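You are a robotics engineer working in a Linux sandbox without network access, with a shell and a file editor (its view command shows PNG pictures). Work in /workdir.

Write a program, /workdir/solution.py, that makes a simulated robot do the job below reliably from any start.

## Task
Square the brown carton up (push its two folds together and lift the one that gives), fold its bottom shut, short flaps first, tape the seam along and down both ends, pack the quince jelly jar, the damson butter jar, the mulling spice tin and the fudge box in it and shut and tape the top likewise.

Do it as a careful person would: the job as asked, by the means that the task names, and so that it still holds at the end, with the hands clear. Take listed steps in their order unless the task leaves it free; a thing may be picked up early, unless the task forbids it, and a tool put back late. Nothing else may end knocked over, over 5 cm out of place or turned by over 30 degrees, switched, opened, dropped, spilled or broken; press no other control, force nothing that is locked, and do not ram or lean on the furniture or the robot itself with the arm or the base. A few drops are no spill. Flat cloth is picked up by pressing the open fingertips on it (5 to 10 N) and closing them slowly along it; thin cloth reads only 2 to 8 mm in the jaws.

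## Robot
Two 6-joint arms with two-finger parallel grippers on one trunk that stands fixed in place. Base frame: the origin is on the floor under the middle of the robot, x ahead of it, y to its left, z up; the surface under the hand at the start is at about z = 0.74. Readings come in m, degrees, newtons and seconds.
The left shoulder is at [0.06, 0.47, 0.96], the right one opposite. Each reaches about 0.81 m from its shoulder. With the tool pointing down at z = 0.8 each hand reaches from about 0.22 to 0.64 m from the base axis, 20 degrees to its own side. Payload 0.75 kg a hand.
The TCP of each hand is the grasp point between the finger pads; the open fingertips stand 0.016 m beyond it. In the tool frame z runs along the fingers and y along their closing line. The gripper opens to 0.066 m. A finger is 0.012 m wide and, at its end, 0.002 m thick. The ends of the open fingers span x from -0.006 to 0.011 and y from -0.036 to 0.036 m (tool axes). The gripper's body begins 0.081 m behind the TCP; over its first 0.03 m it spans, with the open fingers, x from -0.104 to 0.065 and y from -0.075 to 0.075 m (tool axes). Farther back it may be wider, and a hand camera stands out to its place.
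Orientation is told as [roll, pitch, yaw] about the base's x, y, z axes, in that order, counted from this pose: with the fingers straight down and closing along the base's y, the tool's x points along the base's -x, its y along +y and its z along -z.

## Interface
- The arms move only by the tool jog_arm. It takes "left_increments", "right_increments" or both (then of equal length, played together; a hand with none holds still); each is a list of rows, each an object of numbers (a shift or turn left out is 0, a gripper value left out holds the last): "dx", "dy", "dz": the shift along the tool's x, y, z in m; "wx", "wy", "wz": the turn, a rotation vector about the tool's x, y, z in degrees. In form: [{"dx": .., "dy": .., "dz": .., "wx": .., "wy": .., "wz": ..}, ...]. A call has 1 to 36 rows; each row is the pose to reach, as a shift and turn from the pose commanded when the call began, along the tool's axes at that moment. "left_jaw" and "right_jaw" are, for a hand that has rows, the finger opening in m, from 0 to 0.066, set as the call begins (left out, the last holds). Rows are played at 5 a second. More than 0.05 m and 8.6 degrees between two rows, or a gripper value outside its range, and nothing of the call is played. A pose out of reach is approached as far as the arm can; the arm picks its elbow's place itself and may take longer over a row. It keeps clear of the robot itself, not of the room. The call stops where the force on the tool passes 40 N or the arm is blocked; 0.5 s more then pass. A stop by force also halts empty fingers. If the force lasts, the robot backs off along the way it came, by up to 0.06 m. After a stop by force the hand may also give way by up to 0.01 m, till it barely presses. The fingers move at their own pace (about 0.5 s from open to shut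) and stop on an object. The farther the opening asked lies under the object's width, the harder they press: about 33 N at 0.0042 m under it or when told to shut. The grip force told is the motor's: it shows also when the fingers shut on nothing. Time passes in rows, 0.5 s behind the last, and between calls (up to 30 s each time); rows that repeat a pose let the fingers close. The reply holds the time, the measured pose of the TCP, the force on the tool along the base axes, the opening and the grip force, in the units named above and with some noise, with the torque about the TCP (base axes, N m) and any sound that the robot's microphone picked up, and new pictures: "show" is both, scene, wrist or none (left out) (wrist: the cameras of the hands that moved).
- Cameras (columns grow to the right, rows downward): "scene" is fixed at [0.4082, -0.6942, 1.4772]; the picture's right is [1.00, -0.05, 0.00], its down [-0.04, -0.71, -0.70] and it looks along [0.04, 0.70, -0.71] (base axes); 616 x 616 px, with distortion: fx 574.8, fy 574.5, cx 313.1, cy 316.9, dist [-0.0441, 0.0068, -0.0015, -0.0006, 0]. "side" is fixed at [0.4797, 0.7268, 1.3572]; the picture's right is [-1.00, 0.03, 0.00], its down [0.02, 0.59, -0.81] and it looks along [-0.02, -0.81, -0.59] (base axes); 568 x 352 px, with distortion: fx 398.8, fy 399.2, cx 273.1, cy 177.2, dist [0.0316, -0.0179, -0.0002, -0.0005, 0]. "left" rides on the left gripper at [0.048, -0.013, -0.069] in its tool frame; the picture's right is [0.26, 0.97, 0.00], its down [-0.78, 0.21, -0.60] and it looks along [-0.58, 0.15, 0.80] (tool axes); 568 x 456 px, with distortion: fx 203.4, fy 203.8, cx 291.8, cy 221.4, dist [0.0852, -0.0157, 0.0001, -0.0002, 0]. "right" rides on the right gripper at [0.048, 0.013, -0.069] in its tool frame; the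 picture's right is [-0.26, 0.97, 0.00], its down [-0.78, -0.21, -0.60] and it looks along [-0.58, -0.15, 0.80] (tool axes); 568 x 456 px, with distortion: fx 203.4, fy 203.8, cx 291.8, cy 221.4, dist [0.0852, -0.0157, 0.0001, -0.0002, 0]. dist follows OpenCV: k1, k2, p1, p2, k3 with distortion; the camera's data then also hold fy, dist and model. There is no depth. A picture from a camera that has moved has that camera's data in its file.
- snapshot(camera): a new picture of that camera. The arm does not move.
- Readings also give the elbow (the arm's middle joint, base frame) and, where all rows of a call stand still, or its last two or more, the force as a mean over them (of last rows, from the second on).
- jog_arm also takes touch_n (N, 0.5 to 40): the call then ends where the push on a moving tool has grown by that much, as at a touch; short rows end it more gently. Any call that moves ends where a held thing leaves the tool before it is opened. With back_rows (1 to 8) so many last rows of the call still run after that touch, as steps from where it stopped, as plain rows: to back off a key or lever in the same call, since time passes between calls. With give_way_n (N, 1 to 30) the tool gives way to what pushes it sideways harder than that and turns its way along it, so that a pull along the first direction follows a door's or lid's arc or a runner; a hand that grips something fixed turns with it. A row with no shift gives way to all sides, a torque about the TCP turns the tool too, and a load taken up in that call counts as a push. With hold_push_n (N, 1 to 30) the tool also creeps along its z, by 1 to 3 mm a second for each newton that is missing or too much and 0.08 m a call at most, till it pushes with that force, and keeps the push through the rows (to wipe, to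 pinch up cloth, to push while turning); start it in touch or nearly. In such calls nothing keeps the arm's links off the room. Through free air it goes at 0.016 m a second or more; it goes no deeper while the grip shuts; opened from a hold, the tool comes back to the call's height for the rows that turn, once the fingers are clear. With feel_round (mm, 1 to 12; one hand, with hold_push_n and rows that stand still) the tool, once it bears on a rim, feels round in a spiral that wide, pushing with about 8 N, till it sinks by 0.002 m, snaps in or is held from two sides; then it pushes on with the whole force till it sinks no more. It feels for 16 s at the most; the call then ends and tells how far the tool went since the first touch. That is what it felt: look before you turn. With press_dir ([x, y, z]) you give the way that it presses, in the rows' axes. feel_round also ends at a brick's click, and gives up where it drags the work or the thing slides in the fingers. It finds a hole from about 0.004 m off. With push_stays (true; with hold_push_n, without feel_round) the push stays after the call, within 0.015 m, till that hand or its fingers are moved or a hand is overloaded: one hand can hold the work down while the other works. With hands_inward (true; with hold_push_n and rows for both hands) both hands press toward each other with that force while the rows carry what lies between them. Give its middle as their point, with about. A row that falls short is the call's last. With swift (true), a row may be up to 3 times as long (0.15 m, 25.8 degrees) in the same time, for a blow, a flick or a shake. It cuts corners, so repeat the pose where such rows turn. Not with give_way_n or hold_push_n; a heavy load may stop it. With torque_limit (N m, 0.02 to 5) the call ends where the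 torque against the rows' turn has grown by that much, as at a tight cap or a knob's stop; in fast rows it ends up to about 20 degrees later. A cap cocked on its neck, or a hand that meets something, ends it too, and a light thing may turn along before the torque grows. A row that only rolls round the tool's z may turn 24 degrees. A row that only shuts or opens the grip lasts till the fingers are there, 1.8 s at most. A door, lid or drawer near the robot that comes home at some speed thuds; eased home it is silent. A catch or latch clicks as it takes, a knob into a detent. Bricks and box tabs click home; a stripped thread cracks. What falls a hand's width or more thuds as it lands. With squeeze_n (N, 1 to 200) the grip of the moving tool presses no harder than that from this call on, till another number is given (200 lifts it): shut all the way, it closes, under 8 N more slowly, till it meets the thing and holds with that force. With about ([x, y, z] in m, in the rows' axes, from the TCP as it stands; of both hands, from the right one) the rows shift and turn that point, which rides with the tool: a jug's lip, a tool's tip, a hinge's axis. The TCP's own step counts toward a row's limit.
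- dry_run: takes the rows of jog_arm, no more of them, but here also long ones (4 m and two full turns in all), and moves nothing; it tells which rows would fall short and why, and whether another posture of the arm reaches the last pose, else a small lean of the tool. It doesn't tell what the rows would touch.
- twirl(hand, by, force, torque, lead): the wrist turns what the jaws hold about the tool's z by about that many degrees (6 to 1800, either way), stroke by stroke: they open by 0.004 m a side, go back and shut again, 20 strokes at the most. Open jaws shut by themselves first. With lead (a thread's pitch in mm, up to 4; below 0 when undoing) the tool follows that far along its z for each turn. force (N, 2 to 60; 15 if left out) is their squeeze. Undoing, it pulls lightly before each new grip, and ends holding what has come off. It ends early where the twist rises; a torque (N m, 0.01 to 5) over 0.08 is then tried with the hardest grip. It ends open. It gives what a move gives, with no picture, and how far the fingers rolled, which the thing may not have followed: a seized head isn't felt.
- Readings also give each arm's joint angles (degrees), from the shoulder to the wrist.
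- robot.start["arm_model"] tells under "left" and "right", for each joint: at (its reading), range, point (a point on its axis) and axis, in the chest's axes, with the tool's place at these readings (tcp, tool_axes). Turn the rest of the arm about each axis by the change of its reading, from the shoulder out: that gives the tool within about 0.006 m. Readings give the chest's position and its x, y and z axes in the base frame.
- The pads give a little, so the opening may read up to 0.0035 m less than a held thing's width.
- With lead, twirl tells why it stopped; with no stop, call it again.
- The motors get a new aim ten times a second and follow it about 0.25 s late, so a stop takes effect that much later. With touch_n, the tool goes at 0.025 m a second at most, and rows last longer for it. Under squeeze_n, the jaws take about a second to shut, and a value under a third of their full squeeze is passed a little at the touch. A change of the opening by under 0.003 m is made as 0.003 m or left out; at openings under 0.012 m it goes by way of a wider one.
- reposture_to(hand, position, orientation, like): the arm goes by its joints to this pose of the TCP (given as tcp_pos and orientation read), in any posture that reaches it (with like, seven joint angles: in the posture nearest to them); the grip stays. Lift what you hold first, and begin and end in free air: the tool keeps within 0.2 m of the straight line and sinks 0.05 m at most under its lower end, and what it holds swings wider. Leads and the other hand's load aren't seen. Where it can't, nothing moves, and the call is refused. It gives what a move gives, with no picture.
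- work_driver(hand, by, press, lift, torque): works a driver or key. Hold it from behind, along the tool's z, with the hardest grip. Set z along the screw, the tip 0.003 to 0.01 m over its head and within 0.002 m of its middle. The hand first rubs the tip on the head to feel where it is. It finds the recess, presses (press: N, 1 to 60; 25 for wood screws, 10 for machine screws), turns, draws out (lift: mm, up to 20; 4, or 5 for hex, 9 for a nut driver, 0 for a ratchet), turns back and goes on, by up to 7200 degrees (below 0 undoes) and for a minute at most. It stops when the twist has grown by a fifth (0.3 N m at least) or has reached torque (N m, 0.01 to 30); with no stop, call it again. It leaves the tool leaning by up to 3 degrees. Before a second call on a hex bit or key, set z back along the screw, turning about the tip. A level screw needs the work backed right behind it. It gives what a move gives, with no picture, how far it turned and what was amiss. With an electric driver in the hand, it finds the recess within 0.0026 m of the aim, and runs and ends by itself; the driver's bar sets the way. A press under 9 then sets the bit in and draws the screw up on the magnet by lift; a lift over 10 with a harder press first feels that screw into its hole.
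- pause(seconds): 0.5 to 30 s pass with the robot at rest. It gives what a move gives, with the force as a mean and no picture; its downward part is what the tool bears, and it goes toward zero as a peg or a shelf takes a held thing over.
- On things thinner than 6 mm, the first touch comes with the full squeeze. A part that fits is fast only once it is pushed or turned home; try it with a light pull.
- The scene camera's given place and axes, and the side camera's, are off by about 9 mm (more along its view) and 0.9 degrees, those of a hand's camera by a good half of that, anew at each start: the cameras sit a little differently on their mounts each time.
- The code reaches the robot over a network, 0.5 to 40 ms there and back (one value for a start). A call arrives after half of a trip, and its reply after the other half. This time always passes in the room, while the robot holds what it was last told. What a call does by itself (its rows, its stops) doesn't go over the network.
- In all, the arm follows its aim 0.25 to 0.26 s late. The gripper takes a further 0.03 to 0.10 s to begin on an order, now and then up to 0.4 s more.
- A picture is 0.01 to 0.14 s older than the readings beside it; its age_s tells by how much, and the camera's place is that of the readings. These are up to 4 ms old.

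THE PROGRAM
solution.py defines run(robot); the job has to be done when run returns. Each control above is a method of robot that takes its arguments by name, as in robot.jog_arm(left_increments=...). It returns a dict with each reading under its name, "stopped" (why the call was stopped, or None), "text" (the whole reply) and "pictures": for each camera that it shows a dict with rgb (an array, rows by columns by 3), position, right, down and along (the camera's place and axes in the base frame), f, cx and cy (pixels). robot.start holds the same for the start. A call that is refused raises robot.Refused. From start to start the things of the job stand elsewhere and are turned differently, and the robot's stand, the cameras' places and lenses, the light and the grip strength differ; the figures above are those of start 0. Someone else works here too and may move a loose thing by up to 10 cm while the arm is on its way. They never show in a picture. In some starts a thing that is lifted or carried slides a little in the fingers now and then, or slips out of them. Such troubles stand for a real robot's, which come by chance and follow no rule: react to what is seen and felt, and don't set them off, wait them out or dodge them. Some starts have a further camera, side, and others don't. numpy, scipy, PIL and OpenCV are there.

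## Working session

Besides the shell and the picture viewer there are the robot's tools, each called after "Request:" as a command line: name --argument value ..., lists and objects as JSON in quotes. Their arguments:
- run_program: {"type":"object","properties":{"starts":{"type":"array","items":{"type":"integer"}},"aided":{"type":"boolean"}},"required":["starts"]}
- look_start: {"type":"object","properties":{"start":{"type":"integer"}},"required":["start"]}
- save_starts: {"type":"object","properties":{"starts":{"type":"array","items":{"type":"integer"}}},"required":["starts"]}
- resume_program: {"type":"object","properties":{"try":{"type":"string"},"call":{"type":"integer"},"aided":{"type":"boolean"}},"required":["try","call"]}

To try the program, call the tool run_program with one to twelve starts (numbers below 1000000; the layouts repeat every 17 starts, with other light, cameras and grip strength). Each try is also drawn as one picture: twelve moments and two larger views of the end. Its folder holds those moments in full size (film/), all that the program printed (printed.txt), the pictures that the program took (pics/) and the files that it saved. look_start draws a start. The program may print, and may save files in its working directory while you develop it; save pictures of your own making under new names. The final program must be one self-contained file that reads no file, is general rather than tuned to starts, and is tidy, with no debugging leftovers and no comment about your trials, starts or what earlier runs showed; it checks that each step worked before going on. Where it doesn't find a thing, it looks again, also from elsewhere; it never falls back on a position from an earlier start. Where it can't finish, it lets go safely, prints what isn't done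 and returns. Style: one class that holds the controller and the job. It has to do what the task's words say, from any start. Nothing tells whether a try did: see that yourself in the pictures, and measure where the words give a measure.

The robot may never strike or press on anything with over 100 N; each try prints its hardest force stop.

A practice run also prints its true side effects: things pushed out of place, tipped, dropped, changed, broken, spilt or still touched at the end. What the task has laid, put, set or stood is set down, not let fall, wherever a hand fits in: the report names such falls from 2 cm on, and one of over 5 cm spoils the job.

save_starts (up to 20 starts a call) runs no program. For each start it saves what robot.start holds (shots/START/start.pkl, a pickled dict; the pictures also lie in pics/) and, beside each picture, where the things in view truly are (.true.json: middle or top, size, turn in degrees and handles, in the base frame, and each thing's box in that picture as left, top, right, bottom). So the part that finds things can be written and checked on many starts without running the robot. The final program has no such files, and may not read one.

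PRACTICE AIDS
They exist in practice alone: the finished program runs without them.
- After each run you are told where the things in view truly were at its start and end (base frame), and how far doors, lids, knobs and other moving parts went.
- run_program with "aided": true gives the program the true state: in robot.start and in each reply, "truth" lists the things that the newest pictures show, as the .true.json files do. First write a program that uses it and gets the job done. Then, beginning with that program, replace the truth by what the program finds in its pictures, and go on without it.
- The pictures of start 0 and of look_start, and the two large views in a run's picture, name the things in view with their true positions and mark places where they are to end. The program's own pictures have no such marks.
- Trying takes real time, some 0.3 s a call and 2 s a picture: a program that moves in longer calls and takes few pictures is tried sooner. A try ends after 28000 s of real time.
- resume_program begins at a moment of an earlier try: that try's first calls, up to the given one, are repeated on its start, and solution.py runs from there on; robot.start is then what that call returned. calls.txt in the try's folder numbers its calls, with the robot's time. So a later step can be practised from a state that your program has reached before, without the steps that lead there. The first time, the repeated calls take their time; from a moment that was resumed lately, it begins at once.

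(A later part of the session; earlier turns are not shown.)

```bash
cd /workdir/src; sed -n 430,860p d_job.py
```

```text
    def gun_pose(self, a, h, tilt, b=0.0, yaw=0):
        """The right hand's pose for the roller's middle at a, b, h, the handle tilted toward the near end."""
        gun = rot_z(self.turn + yaw) @ rot_y(-tilt) @ np.array([[0, 1, 0], [0, 0, -1], [-1, 0, 0]])
        middle, seated = gun_in_hand(self.gun_seat)
        axes = gun @ seated.T
        return self.at(a, b + self.aside, h) - gun @ GUN_ROLLER - axes @ middle, axes

    def roller(self):
        """The roller's a, b and h."""
        (point, axes), (middle, seated) = self.pose('right'), gun_in_hand(self.gun_seat)
        return (point + axes @ (middle + seated @ GUN_ROLLER) - self.at(0, self.aside, 0)) @ rot_z(self.turn)

    def find_gun(self):
        self.look_twice(lambda: self.see_gun(self.gun[0][:2], 0.13), 'tape gun')

    def over_gun(self):
        point, axes = self.gun_grip(0, 0.16)
        return point + rot_z(self.gun[1]) @ vec(0.025, 0, 0), lean(self.gun[1], 8, axes)

    def suit_gun_to_wrist(self):
        """The wrist has a dead sector; there the jaws turn the gun by a few degrees as they shut."""
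        middle, yaw = self.gun
        grip = middle + rot_z(yaw) @ GUN_GRIP
        toward = np.degrees(np.arctan2(grip[1] - SHOULDER['right'][1], grip[0] - SHOULDER['right'][0]))
        if abs(yaw - toward) < 10:
            yaw = toward + (10 if yaw - toward > -3 else -10)
        self.gun = grip - rot_z(yaw) @ GUN_GRIP, yaw

    def take_gun(self):
        self.suit_gun_to_wrist()
        self.move(right=self.over_gun(), right_jaw=OPEN, swing=True)
        self.find_gun()
        self.suit_gun_to_wrist()
        self.move(right=self.gun_grip(0, 0.07), swing=True)
        self.move(right=[self.gun_grip(0, 0.04), self.gun_grip(0)], step=0.018)
        self.take('right', 'tape gun', 0.015, 0.035, hold=4, squeeze_n=10)
        self.move(right=[self.gun_grip(droop) for droop in sweep(4, GUN_DROOP, 4)])
        self.grip('right', 0.0, squeeze_n=200)
        self.gun_lifted = True
        self.move(right=self.gun_grip(GUN_DROOP, 0.07))
        self.see_gun_in_hand()

    def fetch_gun(self):
        self.retry(self.take_gun, self.drop_gun_grip)

    def drop_gun_grip(self):
        """After trouble the gun is laid down, to be taken afresh."""
        if self.gun_lifted:
            self.lay_gun_down()
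        self.release('right', OPEN, squeeze_n=200)
        self.back_off('right')

    def lay_gun_down(self):
        if self.gun_lifted:
            self.move(right=self.gun_grip(GUN_DROOP, 0.09), swing=True)
            self.gun_lifted = False
            lowering = [self.gun_grip(droop) for droop in sweep(GUN_DROOP, 0, 5)]
            self.move(right=[self.gun_grip(GUN_DROOP, 0.02)] + lowering, step=0.02)
        self.release('right', OPEN)

    def put_gun_back(self):
        self.retry(self.lay_gun_down, lambda: self.back_off('right'))
        self.move(right=[self.gun_grip(0, 0.07), self.over_gun()], swing=True)
        self.find_gun()

    def lay_tape(self):
        self.retry(self.stroke, self.break_off_stroke)
        self.lift_gun(left=[raised(self.goal['left'], 0.09), self.lookout('left')])
        if self.rips:
            raise RuntimeError('the tape has not parted')
        self.check_shut()

    def stroke(self):
        """Lays one strip: up the far wall, along the seam and down the near wall."""
        if not self.gun_lifted:
            self.fetch_gun()
        self.move(right=[self.gun_pose(0.13, 0.06, 14, -0.14), self.gun_pose(0.143, 0.045, 14)], swing=True)
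        self.see_gun_in_hand()
        self.rips, self.aside = 0, 0.0
        self.tape_far_wall()
        self.tape_seam()
        self.tape_near_wall()

    def lift_gun(self, **other_hand):
        """Takes the gun off the carton and aside, which parts a tape that is not yet cut."""
        a, _, h = self.roller()
        a, tilt = (-0.16, 38) if a < -0.11 else (0.143 if a > 0.11 else a, 14)
        self.move(right=self.gun_pose(a, h + 0.015, tilt), step=0.012)
        self.move(right=[self.gun_pose(a, 0.07, tilt), self.gun_pose(-0.02, 0.08, 15, -0.17)], **other_hand)

    def break_off_stroke(self):
        if self.gun_lifted:
            self.lift_gun()
        else:
            self.back_off('right')
        self.find_carton(shear=1.5)

    def on_far_wall(self, a, h, tilt):
        return self.gun_pose(a, h, tilt, WALL_LANE)

    def tape_far_wall(self):
        """Each rip tells of 2 cm laid. Tape takes only near the wall's middle, so it is tried to either side too."""
        self.move(right=self.on_far_wall(0.143, 0.045, 14))
        for self.aside in (0.0, 0.01, -0.01):
            self.move(right=self.on_far_wall(0.143, -0.055, 14), step=0.02)
            self.move(right=self.on_far_wall(0.118, -0.055, 9), step=0.01)
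            for h, tilt in ((-0.055, 3), (-0.045, 4), (-0.035, 6), (-0.025, 8), (-0.015, 10)):
                self.move(right=self.on_far_wall(0.088, h, tilt), step=0.004)
            if self.rips > 1:
                return self.move(right=self.on_far_wall(0.088, -0.005, 12), step=0.004)
            self.move(right=self.on_far_wall(0.143, -0.015, 14), step=0.012)
        raise RuntimeError('the tape did not take on the far wall')

    def tape_seam(self):
        """Rolls over the far edge, and along the seam till the roller drops off the near edge."""
        before = self.rips
        over_edge = (0.1, 0.012), (0.095, 0.014), (0.085, 0), (0.05, -0.004)
        self.move(right=[self.gun_pose(a, h, 10, 0.002) for a, h in over_edge], step=0.008)
        if self.rips <= before:
            raise RuntimeError('the tape did not take on the seam')
        self.see_gun_in_hand()
        b = 0.003 - np.clip(self.roller()[1], -0.01, 0.01)
        self.hold_beside_seam()
        self.move(right=[self.gun_pose(-0.02, -0.008, 10, b), self.gun_pose(-0.1, -0.008, 12, b + 0.003)], step=0.012)
        press = self.lag('right')[2]
        for a in np.arange(-0.112, -0.16, -0.008):
            self.move(right=self.gun_pose(a, -0.008, 14, b + 0.005))
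            if self.lag('right')[2] < press - 0.005:
                break
        if self.rips < before + 3:
            raise RuntimeError('the tape ran off the seam')

    def hold_beside_seam(self):
        """The left hand makes way for the gun and holds the carton down by its left edge."""
        axes = aim(self.turn - 70, 55)
        if np.linalg.norm(to_rotvec(axes.T @ self.goal['left'][1])) > 30:
            self.move(left=(self.at(-0.04, 0, 0.05), aim(self.turn, 50)))
            self.move(left=[(self.at(-0.08, 0.07, 0.06), aim(self.turn - 30, 30)), (self.at(0, 0.06, 0.04), axes)],
                      swing=True)
            self.move(left=[(self.at(0, 0.052, 0.004), axes), (self.at(-0.003, 0.063, -0.028), axes)],
                      left_jaw=0.04, step=0.018)

    def on_near_wall(self, a, h, tilt=64):
        """The head points a little to the left, as it gives to the right when it presses."""
        return self.gun_pose(a, h, tilt, WALL_LANE, 4)

    def tape_near_wall(self):
        """Presses in just under the edge, short of sliding the carton, and rolls down while the tape takes."""
        along = rot_z(self.turn)[:, 0]
        self.move(right=[self.on_near_wall(-0.135, -0.004, 30), self.on_near_wall(-0.14, 0.002, 60)], step=0.012)
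        before = self.most_rips = self.rips
        for self.aside in self.aside + vec(0, 0.01, -0.01, 0.016, -0.016):
            self.see_gun_in_hand()
            self.move(right=self.on_near_wall(-0.135, -0.008), step=0.012)
            rips = self.rips
            for push in (0.02, 0.006, 0.006, 0.006, 0.006, 0.006):
                self.steer_roller(-0.008, push * along)
                if self.rips != rips or self.lag('right') @ along < -0.012:
                    break
            for h in (-0.029, -0.045):
                self.steer_roller(h)
                if self.rips <= before:
                    break
            if self.most_rips > before + 1:
                return self.cut_tape()
            if self.rips < before:
                break
            self.move(right=(self.goal['right'][0] - 0.04 * along, self.goal['right'][1]), step=0.012)
        raise RuntimeError('the tape did not take on the near wall')

    def steer_roller(self, h, shift=0.0):
        """Takes the roller to a height. The gun sags in the jaws as it presses, so it is seen anew."""
        point, axes = raised(self.goal['right'], h - self.roller()[2])
        self.move(right=(point + shift, axes), step=0.004, hold=1)
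        self.see_gun_in_hand()

    def cut_tape(self):
        """Rocks the gun back till its blade bites."""
        a, _, h = self.roller()
        for tilt in (47, 40, 34):
            if self.rips:
                self.move(right=self.on_near_wall(a + 0.012, h, tilt), hold=1)

    # ---------------------------------------------------------------- turning over and packing

    def clamp(self, hand, gap, h, pitch, spin, roll=0.0):
        """The pose of a hand at a long wall, `gap` off it, rolled about the line between the hands."""
        side = 1 if hand == 'left' else -1
        axes = from_rotvec(rot_z(self.turn)[:, 1] * roll) @ aim(self.turn - 90 * side, 90 - pitch, spin)
        return self.at(0, side * (0.0785 + gap), h), axes

    def both(self, poses_of):
        return {hand: poses_of(hand) for hand in HANDS}

    def squeeze(self, lag):
        """Steps the hands toward each other till they are held off by the lag; gives their goals' gap to the walls."""
        across = rot_z(self.turn)[:, 1]
        for _ in range(10):
            self.move(left=(self.goal['left'][0] - 0.004 * across, self.goal['left'][1]),
                      right=(self.goal['right'][0] + 0.004 * across, self.goal['right'][1]))
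            held_off = (self.lag('left') - self.lag('right')) @ across
            if held_off > lag or (held_off > lag / 2 and -across @ self.reading['right_wrist_force'] > 11):
                return (self.goal['left'][0] - self.goal['right'][0]) @ across / 2 - 0.0785
        raise RuntimeError('the carton is not between the hands')

    def carry(self, place, turn, poses_of, parts):
        """Moves the carton between the hands to a place; poses_of(hand, part of the way) tells how they hold it."""
        centre, start, poses = self.centre, self.turn, {hand: [] for hand in HANDS}
        for part in np.linspace(0, 1, parts + 1)[1:]:
            self.centre, self.turn = centre + (place - centre) * part, start + (turn - start) * part
            for hand in HANDS:
                poses[hand].append(poses_of(hand, part))
        self.move(**poses)

    def turn_over(self):
        if self.rim == RIM_UPSIDE_DOWN:
            self.move(right=self.lookout('right'), swing=True)
            self.find_carton(shear=1.5)
            self.slide_to_lane()
            self.roll_over()
        self.move(left=(self.at(0, 0.25, 0.16), aim(-90, 35)), swing=True)

    def slide_to_lane(self):
        """Slides the carton to where level hands keep clear of the goods and the gun, and turns it straight."""
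        self.move(**self.both(lambda hand: self.clamp(hand, 0.05, 0.04, 45, 180)),
                  left_jaw=OPEN, right_jaw=OPEN, swing=True)
        self.find_carton(shift=0.004, turn=2, shear=1)
        self.move(**self.both(lambda hand: [self.clamp(hand, gap, -0.045, 40, 180) for gap in (0.03, 0.008)]))
        gap = self.squeeze(0.006)
        least, most = self.gun[0][1] + 0.33, self.nearest_goods() - 0.34
        lane = np.clip(self.centre[1], least, most) if least < most else (least + most) / 2
        self.carry(self.centre, 0, lambda hand, part: self.clamp(hand, gap, -0.045, 40, 180), 5)
        lane = max(lane, 0.22 - np.sqrt(0.585 ** 2 - (self.centre[0] - SHOULDER['left'][0]) ** 2))
        self.carry(vec(self.centre[0], lane), 0,
                   lambda hand, part: self.clamp(hand, gap, -0.045, 40 - 15 * part ** 2, 180), 8)
        self.move(**self.both(lambda hand: self.clamp(hand, 0.014, -0.045, 25, 180)))

    def roll_over(self):
        """Only the pads grip card, so the hands lie almost level while they clamp the carton and roll it."""
        def pose(hand, h, pitch, roll=0.0):
            return self.clamp(hand, gap, h, pitch, 180, 6 - roll)

        self.see_carton(shear=1)
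        gap, h = 0.007, -0.055
        self.move(**self.both(lambda hand: pose(hand, h, 10)), left_jaw=0.04, right_jaw=0.04)
        gap = self.squeeze(0.016)
        top, low = 0.94 - self.rim, TABLE + 0.003 - h - self.rim
        self.carry(vec(self.turning_x, self.centre[1]), 0,
                   lambda hand, part: pose(hand, h + (top - h) * part ** 0.6, 10 - 5 * part), 8)
        self.carry(self.centre, 0, lambda hand, part: pose(hand, top, 5 - 10 * part, 180 * part), 32)
        self.carry(self.centre, 0, lambda hand, part: pose(hand, top + (low - top) * part, -5 - 9 * part, 180), 12)
        self.rim, self.skew, self.flaps[:], self.flap_doubt[:], gap = RIM_UPRIGHT, -self.skew, 0, 3, 0.004
        self.move(**self.both(lambda hand: pose(hand, -0.035, -25, 180)), step=0.008)
        self.move(**self.both(lambda hand: [self.clamp(hand, 0.035, -0.02, 40, 0), self.clamp(hand, 0.08, 0.1, 50, 0)]),
                  left_jaw=OPEN, right_jaw=OPEN)
        self.find_carton()

    def spread_flaps(self):
        """Bends both long flaps outward at once, to make room for the hand."""
        def inside(hand, angle, height=0.0):
            side = 1 if hand == 'left' else -1
            axes = lean(self.turn - 90 * side, np.interp(angle, (0, 60), (24, 4)), aim(self.turn, 0))
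            finger = self.on_flap(LEFT if side > 0 else RIGHT, -angle, 0.052) + vec(0, 0, height)
            return finger + 0.033 * side * axes[:, 1], axes

        self.shift_sideways(-0.142, 1)
        self.move(**self.both(lambda hand: inside(hand, -15, 0.06)), left_jaw=OPEN, right_jaw=OPEN, swing=True)
        self.find_carton(shift=0.004, turn=2, shear=1)
        for side in (LEFT, RIGHT):
            self.expect(side, -30, 25)
        self.move(**self.both(lambda hand: [inside(hand, -15, 0.06), inside(hand, -15)]
                              + [inside(hand, angle) for angle in sweep(0, 112, 8)]))
        self.move(**self.both(lambda hand: [inside(hand, 80), inside(hand, 50, 0.02), inside(hand, 40, 0.09)]))
        self.move(left=(self.at(0, 0.22, 0.2), aim(-90, 25)), right=self.clamp('right', 0.1, 0.12, 45, 0), swing=True)
        for side in (LEFT, RIGHT):
            self.expect(side, -55, 12)
        self.find_carton(shear=1)
        self.flap_doubt[:] = 2

    def shift_sideways(self, least, most):
        """Pushes the upright carton left, or hooks it right, with the right hand's open fingers at its right wall."""
        if least <= self.centre[1] <= most:
            return
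        pushing = self.centre[1] < least
        way_in = (((0.1, 0.02, 35), (0.075, -0.02, 30), (0.012, -0.045, 27)) if pushing
                  else ((-0.03, 0.06, 70), (-0.03, -0.022, 75)))
        self.move(right=[self.clamp('right', *pose, 0) for pose in way_in], right_jaw=OPEN)
        self.turn, self.centre = 0, vec(self.centre[0], least + 0.008 if pushing else most - 0.008)
        self.move(right=self.clamp('right', 0 if pushing else -0.004, *way_in[-1][1:], 0), step=0.014)
        self.move(right=[self.clamp('right', *pose, 0) for pose in way_in[::-1] + ((0.1, 0.12, 45),)])
        self.find_carton(shear=1)

    def nearest_goods(self):
        return min(place[1] for place, _ in self.goods.values())

    def grasp_pose(self, name, azimuth, tilt, height=0.0):
        return vec(*self.goods[name][0], BOARD + GOODS[name] - GRIP_DEPTH[name] + height), aim(azimuth, tilt)

    def pick(self, name, tilt):
        azimuth = self.choose_azimuth(name)
        self.shift_sideways(-1, self.goods[name][0][1] - 0.21)
        self.move(left=self.grasp_pose(name, azimuth, tilt, 0.13), left_jaw=OPEN, swing=True)
        self.look_twice(lambda: self.see_good(name), name)
        self.move(left=self.grasp_pose(name, azimuth, tilt, 0.06))
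        self.look_twice(lambda: self.see_good(name), name)
        self.move(left=[self.grasp_pose(name, azimuth, tilt, 0.04), self.grasp_pose(name, azimuth, tilt)], step=0.015)
        self.take('left', name, 0.036, 0.06, hold=4, squeeze_n=12 if name == 'fudge box' else 200)
        self.move(left=self.grasp_pose(name, azimuth, tilt, 0.2 - GOODS[name]))

    def choose_azimuth(self, name):
        place, yaw = self.goods[name]
        toward = np.degrees(np.arctan2(*(place - SHOULDER['left'][:2])[::-1]))
        others = [other[0] - place for key, other in self.goods.items() if key != name]
        if name == 'fudge box':
            options = [yaw - 90, yaw + 90]
        elif others:
            nearest = min(others, key=np.linalg.norm)
            options = np.degrees(np.arctan2(nearest[1], nearest[0])) + np.arange(45, 360, 90)
        else:
            options = [toward]
        return min(options, key=lambda azimuth: abs((azimuth - toward + 180) % 360 - 180))

    def place(self, name, a, b, azimuth, tilt, tip):
        def pose(a, b, lift):
            axes = lean(self.turn, tip * np.clip((0.14 - lift) / 0.05, 0, 1), aim(self.turn + azimuth, tilt))
            height = FLOOR - self.rim + GOODS[name] - GRIP_DEPTH[name] + 0.026 * sin(tip) + lift
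            return self.at(a, b, height), lean(self.turn - 90, np.interp(lift, (0.02, 0.1), (0, 10)), axes)

        lane = SHOULDER['left'][1] - np.sqrt(0.595 ** 2 - (self.centre[0] - 0.06) ** 2)
        self.shift_sideways(lane - 0.008, lane + 0.012)
        self.check_held(name)
        self.move(left=[pose(0, 0.2, 0.185), pose(0, 0.14, 0.185)], swing=True)
        self.find_carton(shift=0.005, turn=2, shear=1)
        way = [pose(a * 0.3, 0.055, 0.165), pose(a * 0.6, b * 0.4 + 0.01, 0.105), pose(a, b, 0.05)]
        self.move(left=way, step=0.02)
        self.move(left=pose(a, b, 0.004), step=0.012)
        self.check_held(name)
        if self.lag('left')[2] > 0.017:
            raise RuntimeError(f'the {name} does not go down to the floor of the carton')
        self.release('left', 0.063)
        self.move(left=way[::-1])
        self.look_twice(lambda: self.see_packed(name, a, b), name)
        del self.goods[name]
        self.move(left=pose(0, 0.14, 0.185))
        self.find_carton(shift=0.005, turn=2, shear=1)

    def check_held(self, name):
        if self.held['left'] != name or self.width('left') < 0.036:
            self.held['left'] = None
            raise RuntimeError(f'the {name} slipped out of the fingers')

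    def pack(self, name, a, b, azimuth, tilt, tip=0.0):
        """Sets a thing down at a, b, the fingers tilted toward an azimuth and tipped toward the far wall."""
        def pick_and_place():
            if name in self.goods:
                if not self.held['left']:
                    self.pick(name, tilt)
                self.place(name, a, b, azimuth, tilt, tip)

        self.retry(pick_and_place, lambda: self.back_off('left'), 4)

    def after_tow(self, way):
        """The carton's centre and turn after its far right corner has been pulled along a straight way."""
        corner, turn = vec(0.106, -0.071, 0), self.turn
        for _ in range(10):
            turn += np.degrees(np.cross(rot_z(turn) @ corner, way / 10)[2] / 0.023)
        return (self.at(*corner) + way - rot_z(turn) @ corner)[:2], turn

    def miss_of_top_place(self, place):
        (centre, turn), (best_centre, best_turn) = place, self.top_place
        return np.linalg.norm(np.r_[(centre - best_centre) / vec(0.01, 0.02), (turn - best_turn) / 3])

    def slide_to_top_place(self):
        """Tows the carton by its far right corner to where its top can be taped; it turns as it trails."""
        def corner(inset, h):
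            return self.at(0.102 - inset, inset - 0.068, h), aim(self.turn + 20, 18, -20)

        if self.miss_of_top_place((self.centre, self.turn)) < 3:
            return
        self.move(right=corner(0.025, 0.09), right_jaw=0.0, left=(self.at(-0.03, 0.22, 0.18), aim(-70, 35)), swing=True)
        self.find_carton(shift=0.005, turn=2, shear=1)
        self.move(right=[corner(0.02, 0.04), corner(0.015, -0.025), corner(0, -0.025)])
        self.centre, self.turn = min((self.after_tow(vec(x, y, 0)) for x in np.arange(-0.04, 0.08, 0.005)
                                      for y in np.arange(-0.2, -0.015, 0.005)), key=self.miss_of_top_place)
        self.move(right=corner(-0.004, -0.025), step=0.012)
        self.move(right=[corner(0.015, -0.025), corner(0.025, 0.1)])
        self.find_carton(shift=0.015, turn=8, shear=1)

    def finish(self):
        self.move(right=self.lookout('right'), swing=True)
        self.check_shut()

    def steps(self):
        def patient(step):
            return partial(self.retry, step, self.stand_back)

        taping = [('fetch the tape gun', self.fetch_gun), ('tape the seam', self.lay_tape),
                  ('put the gun back', self.put_gun_back)]
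        packing = [(f'pack the {name}', partial(self.pack, name, *place)) for name, place in PACKING.items()]
        return [('find the things', self.survey), ('square the carton up', self.square_up),
                ('stand it bottom up', self.stand_up), ('fold the bottom shut', self.shut_flaps), *taping,
                ('turn it over', patient(self.turn_over)), ('spread the top flaps', patient(self.spread_flaps)),
                *packing, ('slide the carton', patient(self.slide_to_top_place)),
                ('fold the top shut', self.shut_flaps), *taping, ('finish', self.finish)]

    def set_down(self, hand):
        """Puts down what a hand holds: the gun and the goods where they came from, the carton where it is."""
        name = self.held[hand]
        if name == 'tape gun':
            if self.gun_lifted and abs(self.roller()[1]) < 0.1:
                self.lift_gun()
            self.lay_gun_down()
        elif name in GOODS:
            self.back_off(hand)
            self.move(**{hand: raised(self.taken_at[hand], 0.16)}, swing=True)
            self.move(**{hand: raised(self.taken_at[hand], 0.002)}, step=0.015)
        elif name == 'carton':
            self.feel({hand: vec(0, 0, -0.008)}, 20)
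        self.held[hand] = None

    def let_go(self):
        for hand in HANDS[::-1]:
            try:
                self.set_down(hand)
                self.back_off(hand)
            except RuntimeError as trouble:
                print(f'The {hand} hand is not clear, as {trouble}.')
```

```bash
cd /workdir/src; cat c_sight.py; cat z_final.py
```

```text
    # ---------------------------------------------------------------- seeing

    def init_sight(self):
        self.cameras = [name for name in CAMERAS if name in self.robot.start['pictures']]
        self.gains = {name: exposure_gain(self.robot.start['pictures'][name]) for name in self.cameras}
        self.state, self.doubt = np.zeros(STATE_SIZE), first_doubt()
        self.rng = np.random.default_rng(0)
        self.centre, self.turn, self.skew, self.rim, self.flaps = None, 0.0, 3.3 - 90, None, np.zeros(4)
        self.flap_doubt = np.ones(4)
        self.goods, self.gun, self.gun_seat = {}, None, GUN_SEAT

    def view_of(self, name, picture):
        view = {**prepare(picture, self.gains[name], name not in HANDS), 'name': name}
        if name in HANDS:
            view.update(joints=self.read_joints(name), tool=self.read_pose(name))
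        return view

    def shoot(self, *names):
        return [self.view_of(name, self.call('snapshot', camera=name)['pictures'][name])
                for name in names if name in self.cameras]

    def camera(self, view, state=None):
        """Where a view's camera truly is."""
        name, state = view['name'], self.state if state is None else state
        error, (place, axes) = state[MOUNT[name]] + state[WOBBLE[name]], view['camera']
        camera = place + axes @ error[:3], axes @ from_rotvec(error[3:])
        return corrected(name, view['joints'], state[JOINTS[name]], camera) if name in HANDS else camera

    def believe(self, state, doubt):
        """Takes over a new estimate; the hands' goals stay where the hands are."""
        for hand in HANDS:
            change = state[JOINTS[hand]] - self.state[JOINTS[hand]]
            self.goal[hand] = corrected(hand, self.joints[hand], change, self.goal[hand])
            self.joints[hand] = self.joints[hand] + change
        self.state, self.doubt = state, doubt

    def calibrate_mount(self, views):
        """Finds how a hand's camera sits from the tips of its open fingers, which stay dark in all its views."""
        view, bright = views[0], np.max([view['rgb'].max(axis=2) for view in views], axis=0)
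        part, (point, axes) = MOUNT[view['name']], view['tool']
        tips = point + (np.array([[0.0096, 0.0332, -0.001], [0.0096, 0.047, -0.031], [-0.004, 0.0322, -0.001]])
                        * np.array([[[1, 1, 1]], [[1, -1, 1]]])) @ axes.T

        def pixels(error):
            place, axes = view['camera']
            return project(view, (place + axes @ error[:3], axes @ from_rotvec(error[3:])), tips)[0]

        corners, contrasts = zip(*[find_corner(bright, finger) for finger in pixels(np.zeros(6))])
        error, prior = np.zeros(6), self.doubt[part, part]
        for _ in range(3):
            miss = (corners - pixels(error)[:, 0]).ravel()
            gain = np.array([(pixels(error + nudge) - pixels(error))[:, 0].ravel() / 1e-4
                             for nudge in 1e-4 * np.eye(6)]).T
            weight = prior @ gain.T @ np.linalg.inv(gain @ prior @ gain.T + 0.8 ** 2 * np.eye(4))
            error = weight @ (miss + gain @ error)
        if min(contrasts) > 50 and np.abs(miss).max() < 2.2:
            self.state[part], self.doubt[part, part] = error, prior - weight @ gain @ prior

    def plates(self, state):
        """The carton's walls and flaps in the base frame."""
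        shear, axes = state[SHEAR], rot_z(state[TURN]) @ rot_x(state[TIP_A]) @ rot_y(state[TIP_B])
        if self.rim is None:
            middle = vec(HALF_WIDE * sin(shear), HALF_WIDE * cos(shear), WALL / 2)
            plates = carton_plates(shear, np.zeros(4), np.zeros(4)) + middle
            return vec(state[X], state[Y], TABLE + 0.002 + state[LIFT]) + plates[..., [2, 0, 1]] @ axes.T
        plates = carton_plates(shear, state[FLAPS], np.full(4, 90.0 if self.rim == RIM_UPRIGHT else 0.0))
        if self.rim == RIM_UPRIGHT:
            plates[2::3, :, 2] += 0.04  # a false floor, as the goods hide the inside that high
        return vec(state[X], state[Y], self.rim + state[LIFT]) + plates @ axes.T

    def telling_pieces(self, state):
        """Which edge pieces show in pictures: not the floor's, and not those of a shut seam."""
        telling = np.ones((4, 3, len(OUTLINE)), bool)
        telling[:, 2] = self.rim != RIM_UPRIGHT
        telling[state[FLAPS] > 80, 1, 10:17] = False
        return telling.ravel()

    def measure(self, views, state, root, wide):
        """The carton's visible edge pieces: their shifts per standard deviation, edge odds, noise and views."""
        plates, nudges = self.plates(state), np.sqrt(np.sum(root ** 2, axis=1)) * 0.01 + 1e-9
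        middles = edge_pieces(plates)[:, :2].mean(axis=1)
        moved = {k: edge_pieces(self.plates(state + nudges * (np.arange(STATE_SIZE) == k)))[:, :2].mean(axis=1)
                 for k in range(11)}
        found = []
        for view in views:
            camera, name = self.camera(view, state), view['name']
            pieces = edge_pieces(plates, camera[0])
            pixels, depth, seen = pieces_in_view(view, camera, pieces, plates, 50 if wide else 0)
            seen &= self.telling_pieces(state)
            if seen.sum() < 4:
                continue
            here, shifts = project(view, camera, middles[seen])[0], np.zeros((STATE_SIZE, seen.sum(), 2))
            for k, points in moved.items():
                shifts[k] = (project(view, camera, points[seen])[0] - here) / nudges[k]
            for k in [*np.r_[MOUNT[name]], *(np.r_[JOINTS[name]] if name in HANDS else ())]:
                nudged = self.camera(view, state + nudges * (np.arange(STATE_SIZE) == k))
                shifts[k] = (project(view, nudged, middles[seen])[0] - here) / nudges[k]
            shifts[WOBBLE[name]] = shifts[MOUNT[name]]
            found.append((view, pixels[seen], np.einsum('kmc,kz->mcz', shifts, root), depth[seen]))
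        if not found:
            return None
        spread = max(np.median(np.linalg.norm(shifts, axis=(1, 2))) for _, _, shifts, _ in found)
        parts = []
        for view, pixels, shifts, depth in found:
            across, odds = edge_odds(view, pixels, int(np.clip(2.5 * spread, 24, 90)) if wide else 24)
            noise = 1.6 * np.hypot(1.2, 0.0015 * view['focal'][0] / depth)
            parts.append((np.einsum('mc,mcz->mz', across, shifts), odds, noise,
                          np.full(len(depth), CAMERAS.index(view['name']))))
        return [np.concatenate(column) for column in zip(*parts)]

    def scan_flaps(self, views, state):
        """The angle at which each upper flap's outline fits best."""
        angles, plates, spread, found = np.arange(-75, 121, 3.0), self.plates(state), self.flap_doubt, []
        trials = np.array([self.plates(np.r_[state[:7], np.full(4, angle), state[11:]])[1::3] for angle in angles])
        for side in range(4):
            near = np.abs(angles - self.flaps[side]) < 4 * spread[side] + 3
            scores = -((angles[near] - self.flaps[side]) / spread[side]) ** 2
            for view in views:
                camera = self.camera(view, state)
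                pieces = edge_pieces(trials[near, side], camera[0])
                pixels, _, seen = pieces_in_view(view, camera, pieces, np.delete(plates, 1 + 3 * side, axis=0), 0)
                piece = np.arange(len(seen)) % len(OUTLINE)
                seen &= piece >= 7
                if seen.any():
                    odds = gaussian_filter1d(edge_odds(view, pixels[seen], 14)[1], 2.2, axis=1)[:, 14]
                    taped = (np.repeat(angles[near], len(OUTLINE)) > 80) & (piece >= 10) & (piece < 17)
                    odds = np.where(taped[seen], np.maximum(odds, 1.3), odds)
                    scores += 0.7 * np.bincount(np.flatnonzero(seen) // len(OUTLINE), np.log(odds), len(scores))
            found.append(angles[near][np.argmax(scores)])
        return np.array(found)

    def fit_carton(self, views, state, doubt):
        """Fits the carton's edges in the views: the new state and covariance, and how well each camera agrees."""
        values, ways = np.linalg.eigh(doubt)
        root = (ways * np.sqrt(np.maximum(values, 0)))[:, values > 1e-12]
        z = np.zeros(root.shape[1])
        for stage, width in enumerate((1, 0.35, 0, 0)):
            if stage == 2 and self.flap_doubt.max() > 4:
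                now = state + root @ z
                state = np.r_[state[:7], state[FLAPS] + self.scan_flaps(views, now) - now[FLAPS], state[11:]]
            measured = self.measure(views, state + root @ z, root, width == 1)
            if measured is None:
                return state, doubt, np.zeros(len(CAMERAS))
            gain, odds, noise, cameras = measured
            step = width * best_shift(width * gain, odds, self.rng) if width else 0 * z
            for blur in (2.5, 2.0, 1.6):
                targets, sure = nearest_edges(odds, gain @ step, blur)
                weighted = gain.T * sure / noise ** 2
                information = np.eye(len(z)) + weighted @ gain
                step = np.linalg.solve(information, weighted @ targets - z)
            z = z + step
        agreement = np.log(pick(gaussian_filter1d(odds, 1.6, axis=1), gain @ step))
        doubt = root @ np.linalg.solve(information, root.T)
        return state + root @ z, doubt, np.bincount(cameras, agreement, len(CAMERAS))

    def expectation(self, spread, still=False):
        """The state and covariance before a look; spread is that of the carton's place, turn and shear."""
        state, doubt = self.state.copy(), self.doubt.copy()
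        state[:11] = *self.centre, self.turn, self.skew, 0, 0, 0, *self.flaps
        fresh = np.zeros(STATE_SIZE)
        fresh[:11] = spread[0], spread[0], spread[1], spread[2], 0.0012, 0.5, 0.5, *np.minimum(self.flap_doubt, 14)
        for name in CAMERAS:
            state[WOBBLE[name]] = 0
            fresh[WOBBLE[name]] = np.repeat((0.001, 0.3) if name in HANDS else (0.0006, 0.04), 3)
        kept = (fresh == 0) | (still & (np.arange(STATE_SIZE) < 4))
        return state, doubt * np.outer(kept, kept) + np.diag(fresh ** 2)

    def fit_one_by_one(self, views, state, doubt):
        """Fits the fixed cameras' views first and then each hand's, leaving out those that do not agree."""
        total, fixed = np.zeros(len(CAMERAS)), [view for view in views if view['name'] not in HANDS]
        for group in [fixed] + [[view] for view in views if view['name'] in HANDS]:
            *fitted, agreement = self.fit_carton(group, state, doubt)
            total += agreement
            if agreement.sum() > 18:
                state, doubt = fitted
        return state, doubt, total

    def expect(self, side, angle, doubt):
        self.flaps[side], self.flap_doubt[side] = angle, doubt

    def see_carton(self, shift=0.012, turn=5, shear=2.5, views=None, still=False, search=False):
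        """Finds the carton near where it is expected, and learns the cameras' and the arms' errors from it."""
        def attempt(fit, widen, centre):
            state, doubt = self.expectation(widen * vec(shift, turn, shear), still and widen == 1)
            return *fit(views, np.r_[centre, state[2:]], doubt), fit

        views, fits, methods = views or self.shoot(*CAMERAS), [], (self.fit_carton, self.fit_one_by_one)
        trials = [(fit, widen, self.centre) for widen in (1, 2.5) for fit in methods]
        trials += [(methods[1], 2.5, self.centre + 0.07 * vec(cos(angle), sin(angle)))
                   for angle in range(30, 360, 60) if search]
        enough = 70 if self.rim or not search else 75 * len(views) if self.arms_known(views) else np.inf
        for trial in trials:
            fits.append(attempt(*trial))
            state, doubt, agreement, fit = max(fits, key=lambda fitted: fitted[2].sum())
            if agreement.sum() > enough and agreement.min() > -8 and (len(fits) > 1 or self.arms_known(views)):
                break
        if np.linalg.norm(state[:2] - self.centre) > 2.5 * shift or enough == np.inf:
            centred = attempt(fit, 2.5, state[:2])
            if centred[2].sum() > 0.9 * agreement.sum():
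                state, doubt, agreement, _ = centred
        if agreement.sum() < 35:
            return False
        self.believe(state, doubt)
        self.centre, self.turn, self.skew, self.flaps = state[:2].copy(), state[TURN], state[SHEAR], state[FLAPS].copy()
        return True

    def arms_known(self, views):
        return all(np.trace(self.doubt[JOINTS[view['name']], JOINTS[view['name']]]) < 3 for view in views)

    def look_twice(self, see, name):
        """Where a thing is not seen, the hands that are clear of the work step up and back, and look again."""
        if see():
            return
        clear = {hand: goal for hand, goal in self.goal.items() if goal[0][2] > (self.rim or TABLE) + 0.05}
        if clear:
            self.move(**{hand: (point + vec(-0.02, 0, 0.04), axes) for hand, (point, axes) in clear.items()})
        found = see()
        if clear:
            self.move(**clear)
        if not found:
            raise RuntimeError(f'the {name} is not to be seen')

    def find_carton(self, **spread):
        self.look_twice(lambda: self.see_carton(search=True, **spread), 'carton')

    def locate(self, views, name, near, reach, yaws, cell):
        """The few places within reach of `near` where a thing's top fits the views best, as (score, place, yaw)."""
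        size = int(max(np.linalg.norm(outline, axis=1).max() for _, outline, _ in SHAPES[name]) / cell + 0.008 / cell)
        half, fields = round(reach / cell), []
        for height, _, colour in SHAPES[name]:
            total, weight = 0, 0.05
            for view in views:
                rgb, known = plan_view(view, self.camera(view), vec(*near, height), (half + size) * cell, cell)
                known = known[..., None] * (1 if view['name'] in HANDS else 0.3)
                edges = edge_field(np.log(cv2.GaussianBlur(rgb, (0, 0), 0.8) + 14), 0.04 * cell / 0.001)
                total, weight = total + np.dstack([tints(rgb, view['wood'])[colour], edges]) * known, weight + known
            fields.append(np.float32(total / weight))
        scores = np.mean([[cv2.matchTemplate(field, template(outline @ rot_z(yaw)[:2, :2].T, size, cell), cv2.TM_CCORR)
                           for yaw in yaws] for field, (_, outline, _) in zip(fields, SHAPES[name])], axis=0)
        places, found = near + cell * np.mgrid[-half:half + 1, -half:half + 1].T, []
        for _ in range(5):
            best = np.unravel_index(np.argmax(scores), scores.shape)
            found.append((scores[best], places[best[1:]], yaws[best[0]]))
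            scores[:, np.linalg.norm(places - places[best[1:]], axis=2) < 0.03] = 0
        return found

    def refine(self, views, name, place, yaw):
        """The best fit close to a place, in the hands' views alone."""
        yaws = yaw + np.arange(-7.5, 8, 1.5) if name in YAWS else [0.0]
        return self.locate([view for view in views if view['name'] in HANDS], name, place, 0.012, yaws, 0.001)[0]

    def match_goods(self, views, names, near, reach):
        """Finds the goods together, as each takes a place of its own."""
        def worth(choice):
            gaps = pdist(np.array([place for _, place, _ in choice]))
            stayed = [name in self.goods and np.linalg.norm(place - self.goods[name][0]) < 0.015
                      for name, (_, place, _) in zip(names, choice)]
            odd_gaps = 9 * np.sum(gaps < 0.045) + 0.15 * np.sum(gaps > 0.17)
            return sum(score for score, _, _ in choice) + 0.25 * sum(stayed) - odd_gaps

        options = [self.locate(views, name, near, reach, YAWS.get(name, [0.0]), 0.002) for name in names]
        return dict(zip(names, max(product(*options), key=worth)))

    def see_goods(self, views):
        views = views + self.shoot('left', 'scene', 'side')
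        found = self.match_goods(views, list(GOODS), self.flat(0.03, 0.39, 0)[:2], 0.24)
        self.goods = {name: (place, yaw) for name, (score, place, yaw) in found.items() if score > 0.5}
        return len(self.goods) == len(GOODS)

    def see_good(self, name):
        """Finds the thing that the left hand is over."""
        views = self.shoot('left', 'scene', 'side')
        middle = np.mean([place for place, _ in self.goods.values()], axis=0)
        found = self.match_goods(views, list(self.goods), middle, 0.18)
        self.goods.update({other: (place, yaw) for other, (score, place, yaw) in found.items() if score > 0.9})
        score, place, yaw = self.refine(views, name, *found[name][1:])
        if score > 0.8:
            self.goods[name] = place, yaw
        return score > 0.8

    def see_packed(self, name, a, b):
        """Whether the left hand sees the thing's top at its place in the carton."""
        found = self.locate(self.shoot('left'), name, self.at(a, b, 0)[:2], 0.026, YAWS.get(name, [0.0]), 0.002)
        return found[0][0] > 0.7

    def see_gun(self, near, reach):
        views = self.shoot('right', 'scene')
        _, place, yaw = self.locate(views, 'tape gun', near, reach, YAWS['tape gun'], 0.003)[0]
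        score, place, yaw = self.refine(views, 'tape gun', place, yaw)
        if score > 0.7:
            self.gun = vec(*place, GUN_MIDDLE_HEIGHT), yaw
        return score > 0.7

    def see_gun_in_hand(self):
        """Finds how the gun sits in the jaws, from its red parts and its roll's rims in the hand's own picture."""
        view, spread = self.shoot('right')[0], vec(0.004, 0.001, 0.002, 1.2, 2.5, 2.5)
        rgb, camera, (point, axes) = view['rgb'][:230], self.camera(view), self.pose('right')
        red = tints(rgb, view['wood'])['red'] * above(0.28, warmth(rgb)[0], 0.12) - 0.5 * above(rgb.max(axis=2), 25, 20)
        edges = edge_field(np.log(cv2.GaussianBlur(rgb, (0, 0), 1.2) + 14), 0.03) * view['maps'][:230, :, 4:]
        edges = cv2.GaussianBlur(np.float32(edges), (0, 0), 2)

        def cost(z):
            middle, gun = gun_in_hand(GUN_SEAT + z * spread)
            *parts, rims = (project(view, camera, point + (middle + part @ gun.T) @ axes.T)[0] for part in GUN_PARTS)
            mask = np.zeros(red.shape, np.uint8)
            for pixels in parts:
                cv2.fillConvexPoly(mask, cv2.convexHull(np.int32(16 * pixels)), 1, cv2.LINE_8, 4)
            found = cv2.remap(edges, np.float32(rims[:, 1:] + rims[:, :-1]) / 2, None, cv2.INTER_LINEAR) @ (1, -1j)
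            across = 1j * unit(np.diff(rims, axis=1)) @ (1, 1j)
            return np.sum(np.log(1 + z ** 2)) - np.sum(red[mask > 0]) / 60 - np.sum(found * across ** 2).real

        def search(start, size):
            simplex = start + np.r_[np.zeros((1, 6)), size * np.eye(6)]
            return minimize(cost, start, method='Nelder-Mead',
                            options={'initial_simplex': simplex, 'maxfev': 600, 'xatol': 0.02, 'fatol': 0.05})

        starts = ((vec(0, 0, 1, 0, 5, 1), 1.5), (np.zeros(6), -3), ((self.gun_seat - GUN_SEAT) / spread, 1))
        best = min((search(*start) for start in starts), key=lambda result: result.fun)
        if best.fun > -40:
            raise RuntimeError('the tape gun is not seen in the jaws')
        self.gun_seat = GUN_SEAT + best.x * spread

    def work(self):
        steps = self.steps()
        for number, (name, step) in enumerate(steps):
            try:
                step()
            except Exception as trouble:
                print(f'Could not {name}, as {trouble}.')
                print('Not done:', ', '.join(name for name, _ in steps[number:]))
                self.let_go()
                return
        print('The carton is packed, shut and taped.')


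def run(robot):
    CartonPacker(robot).work()
```

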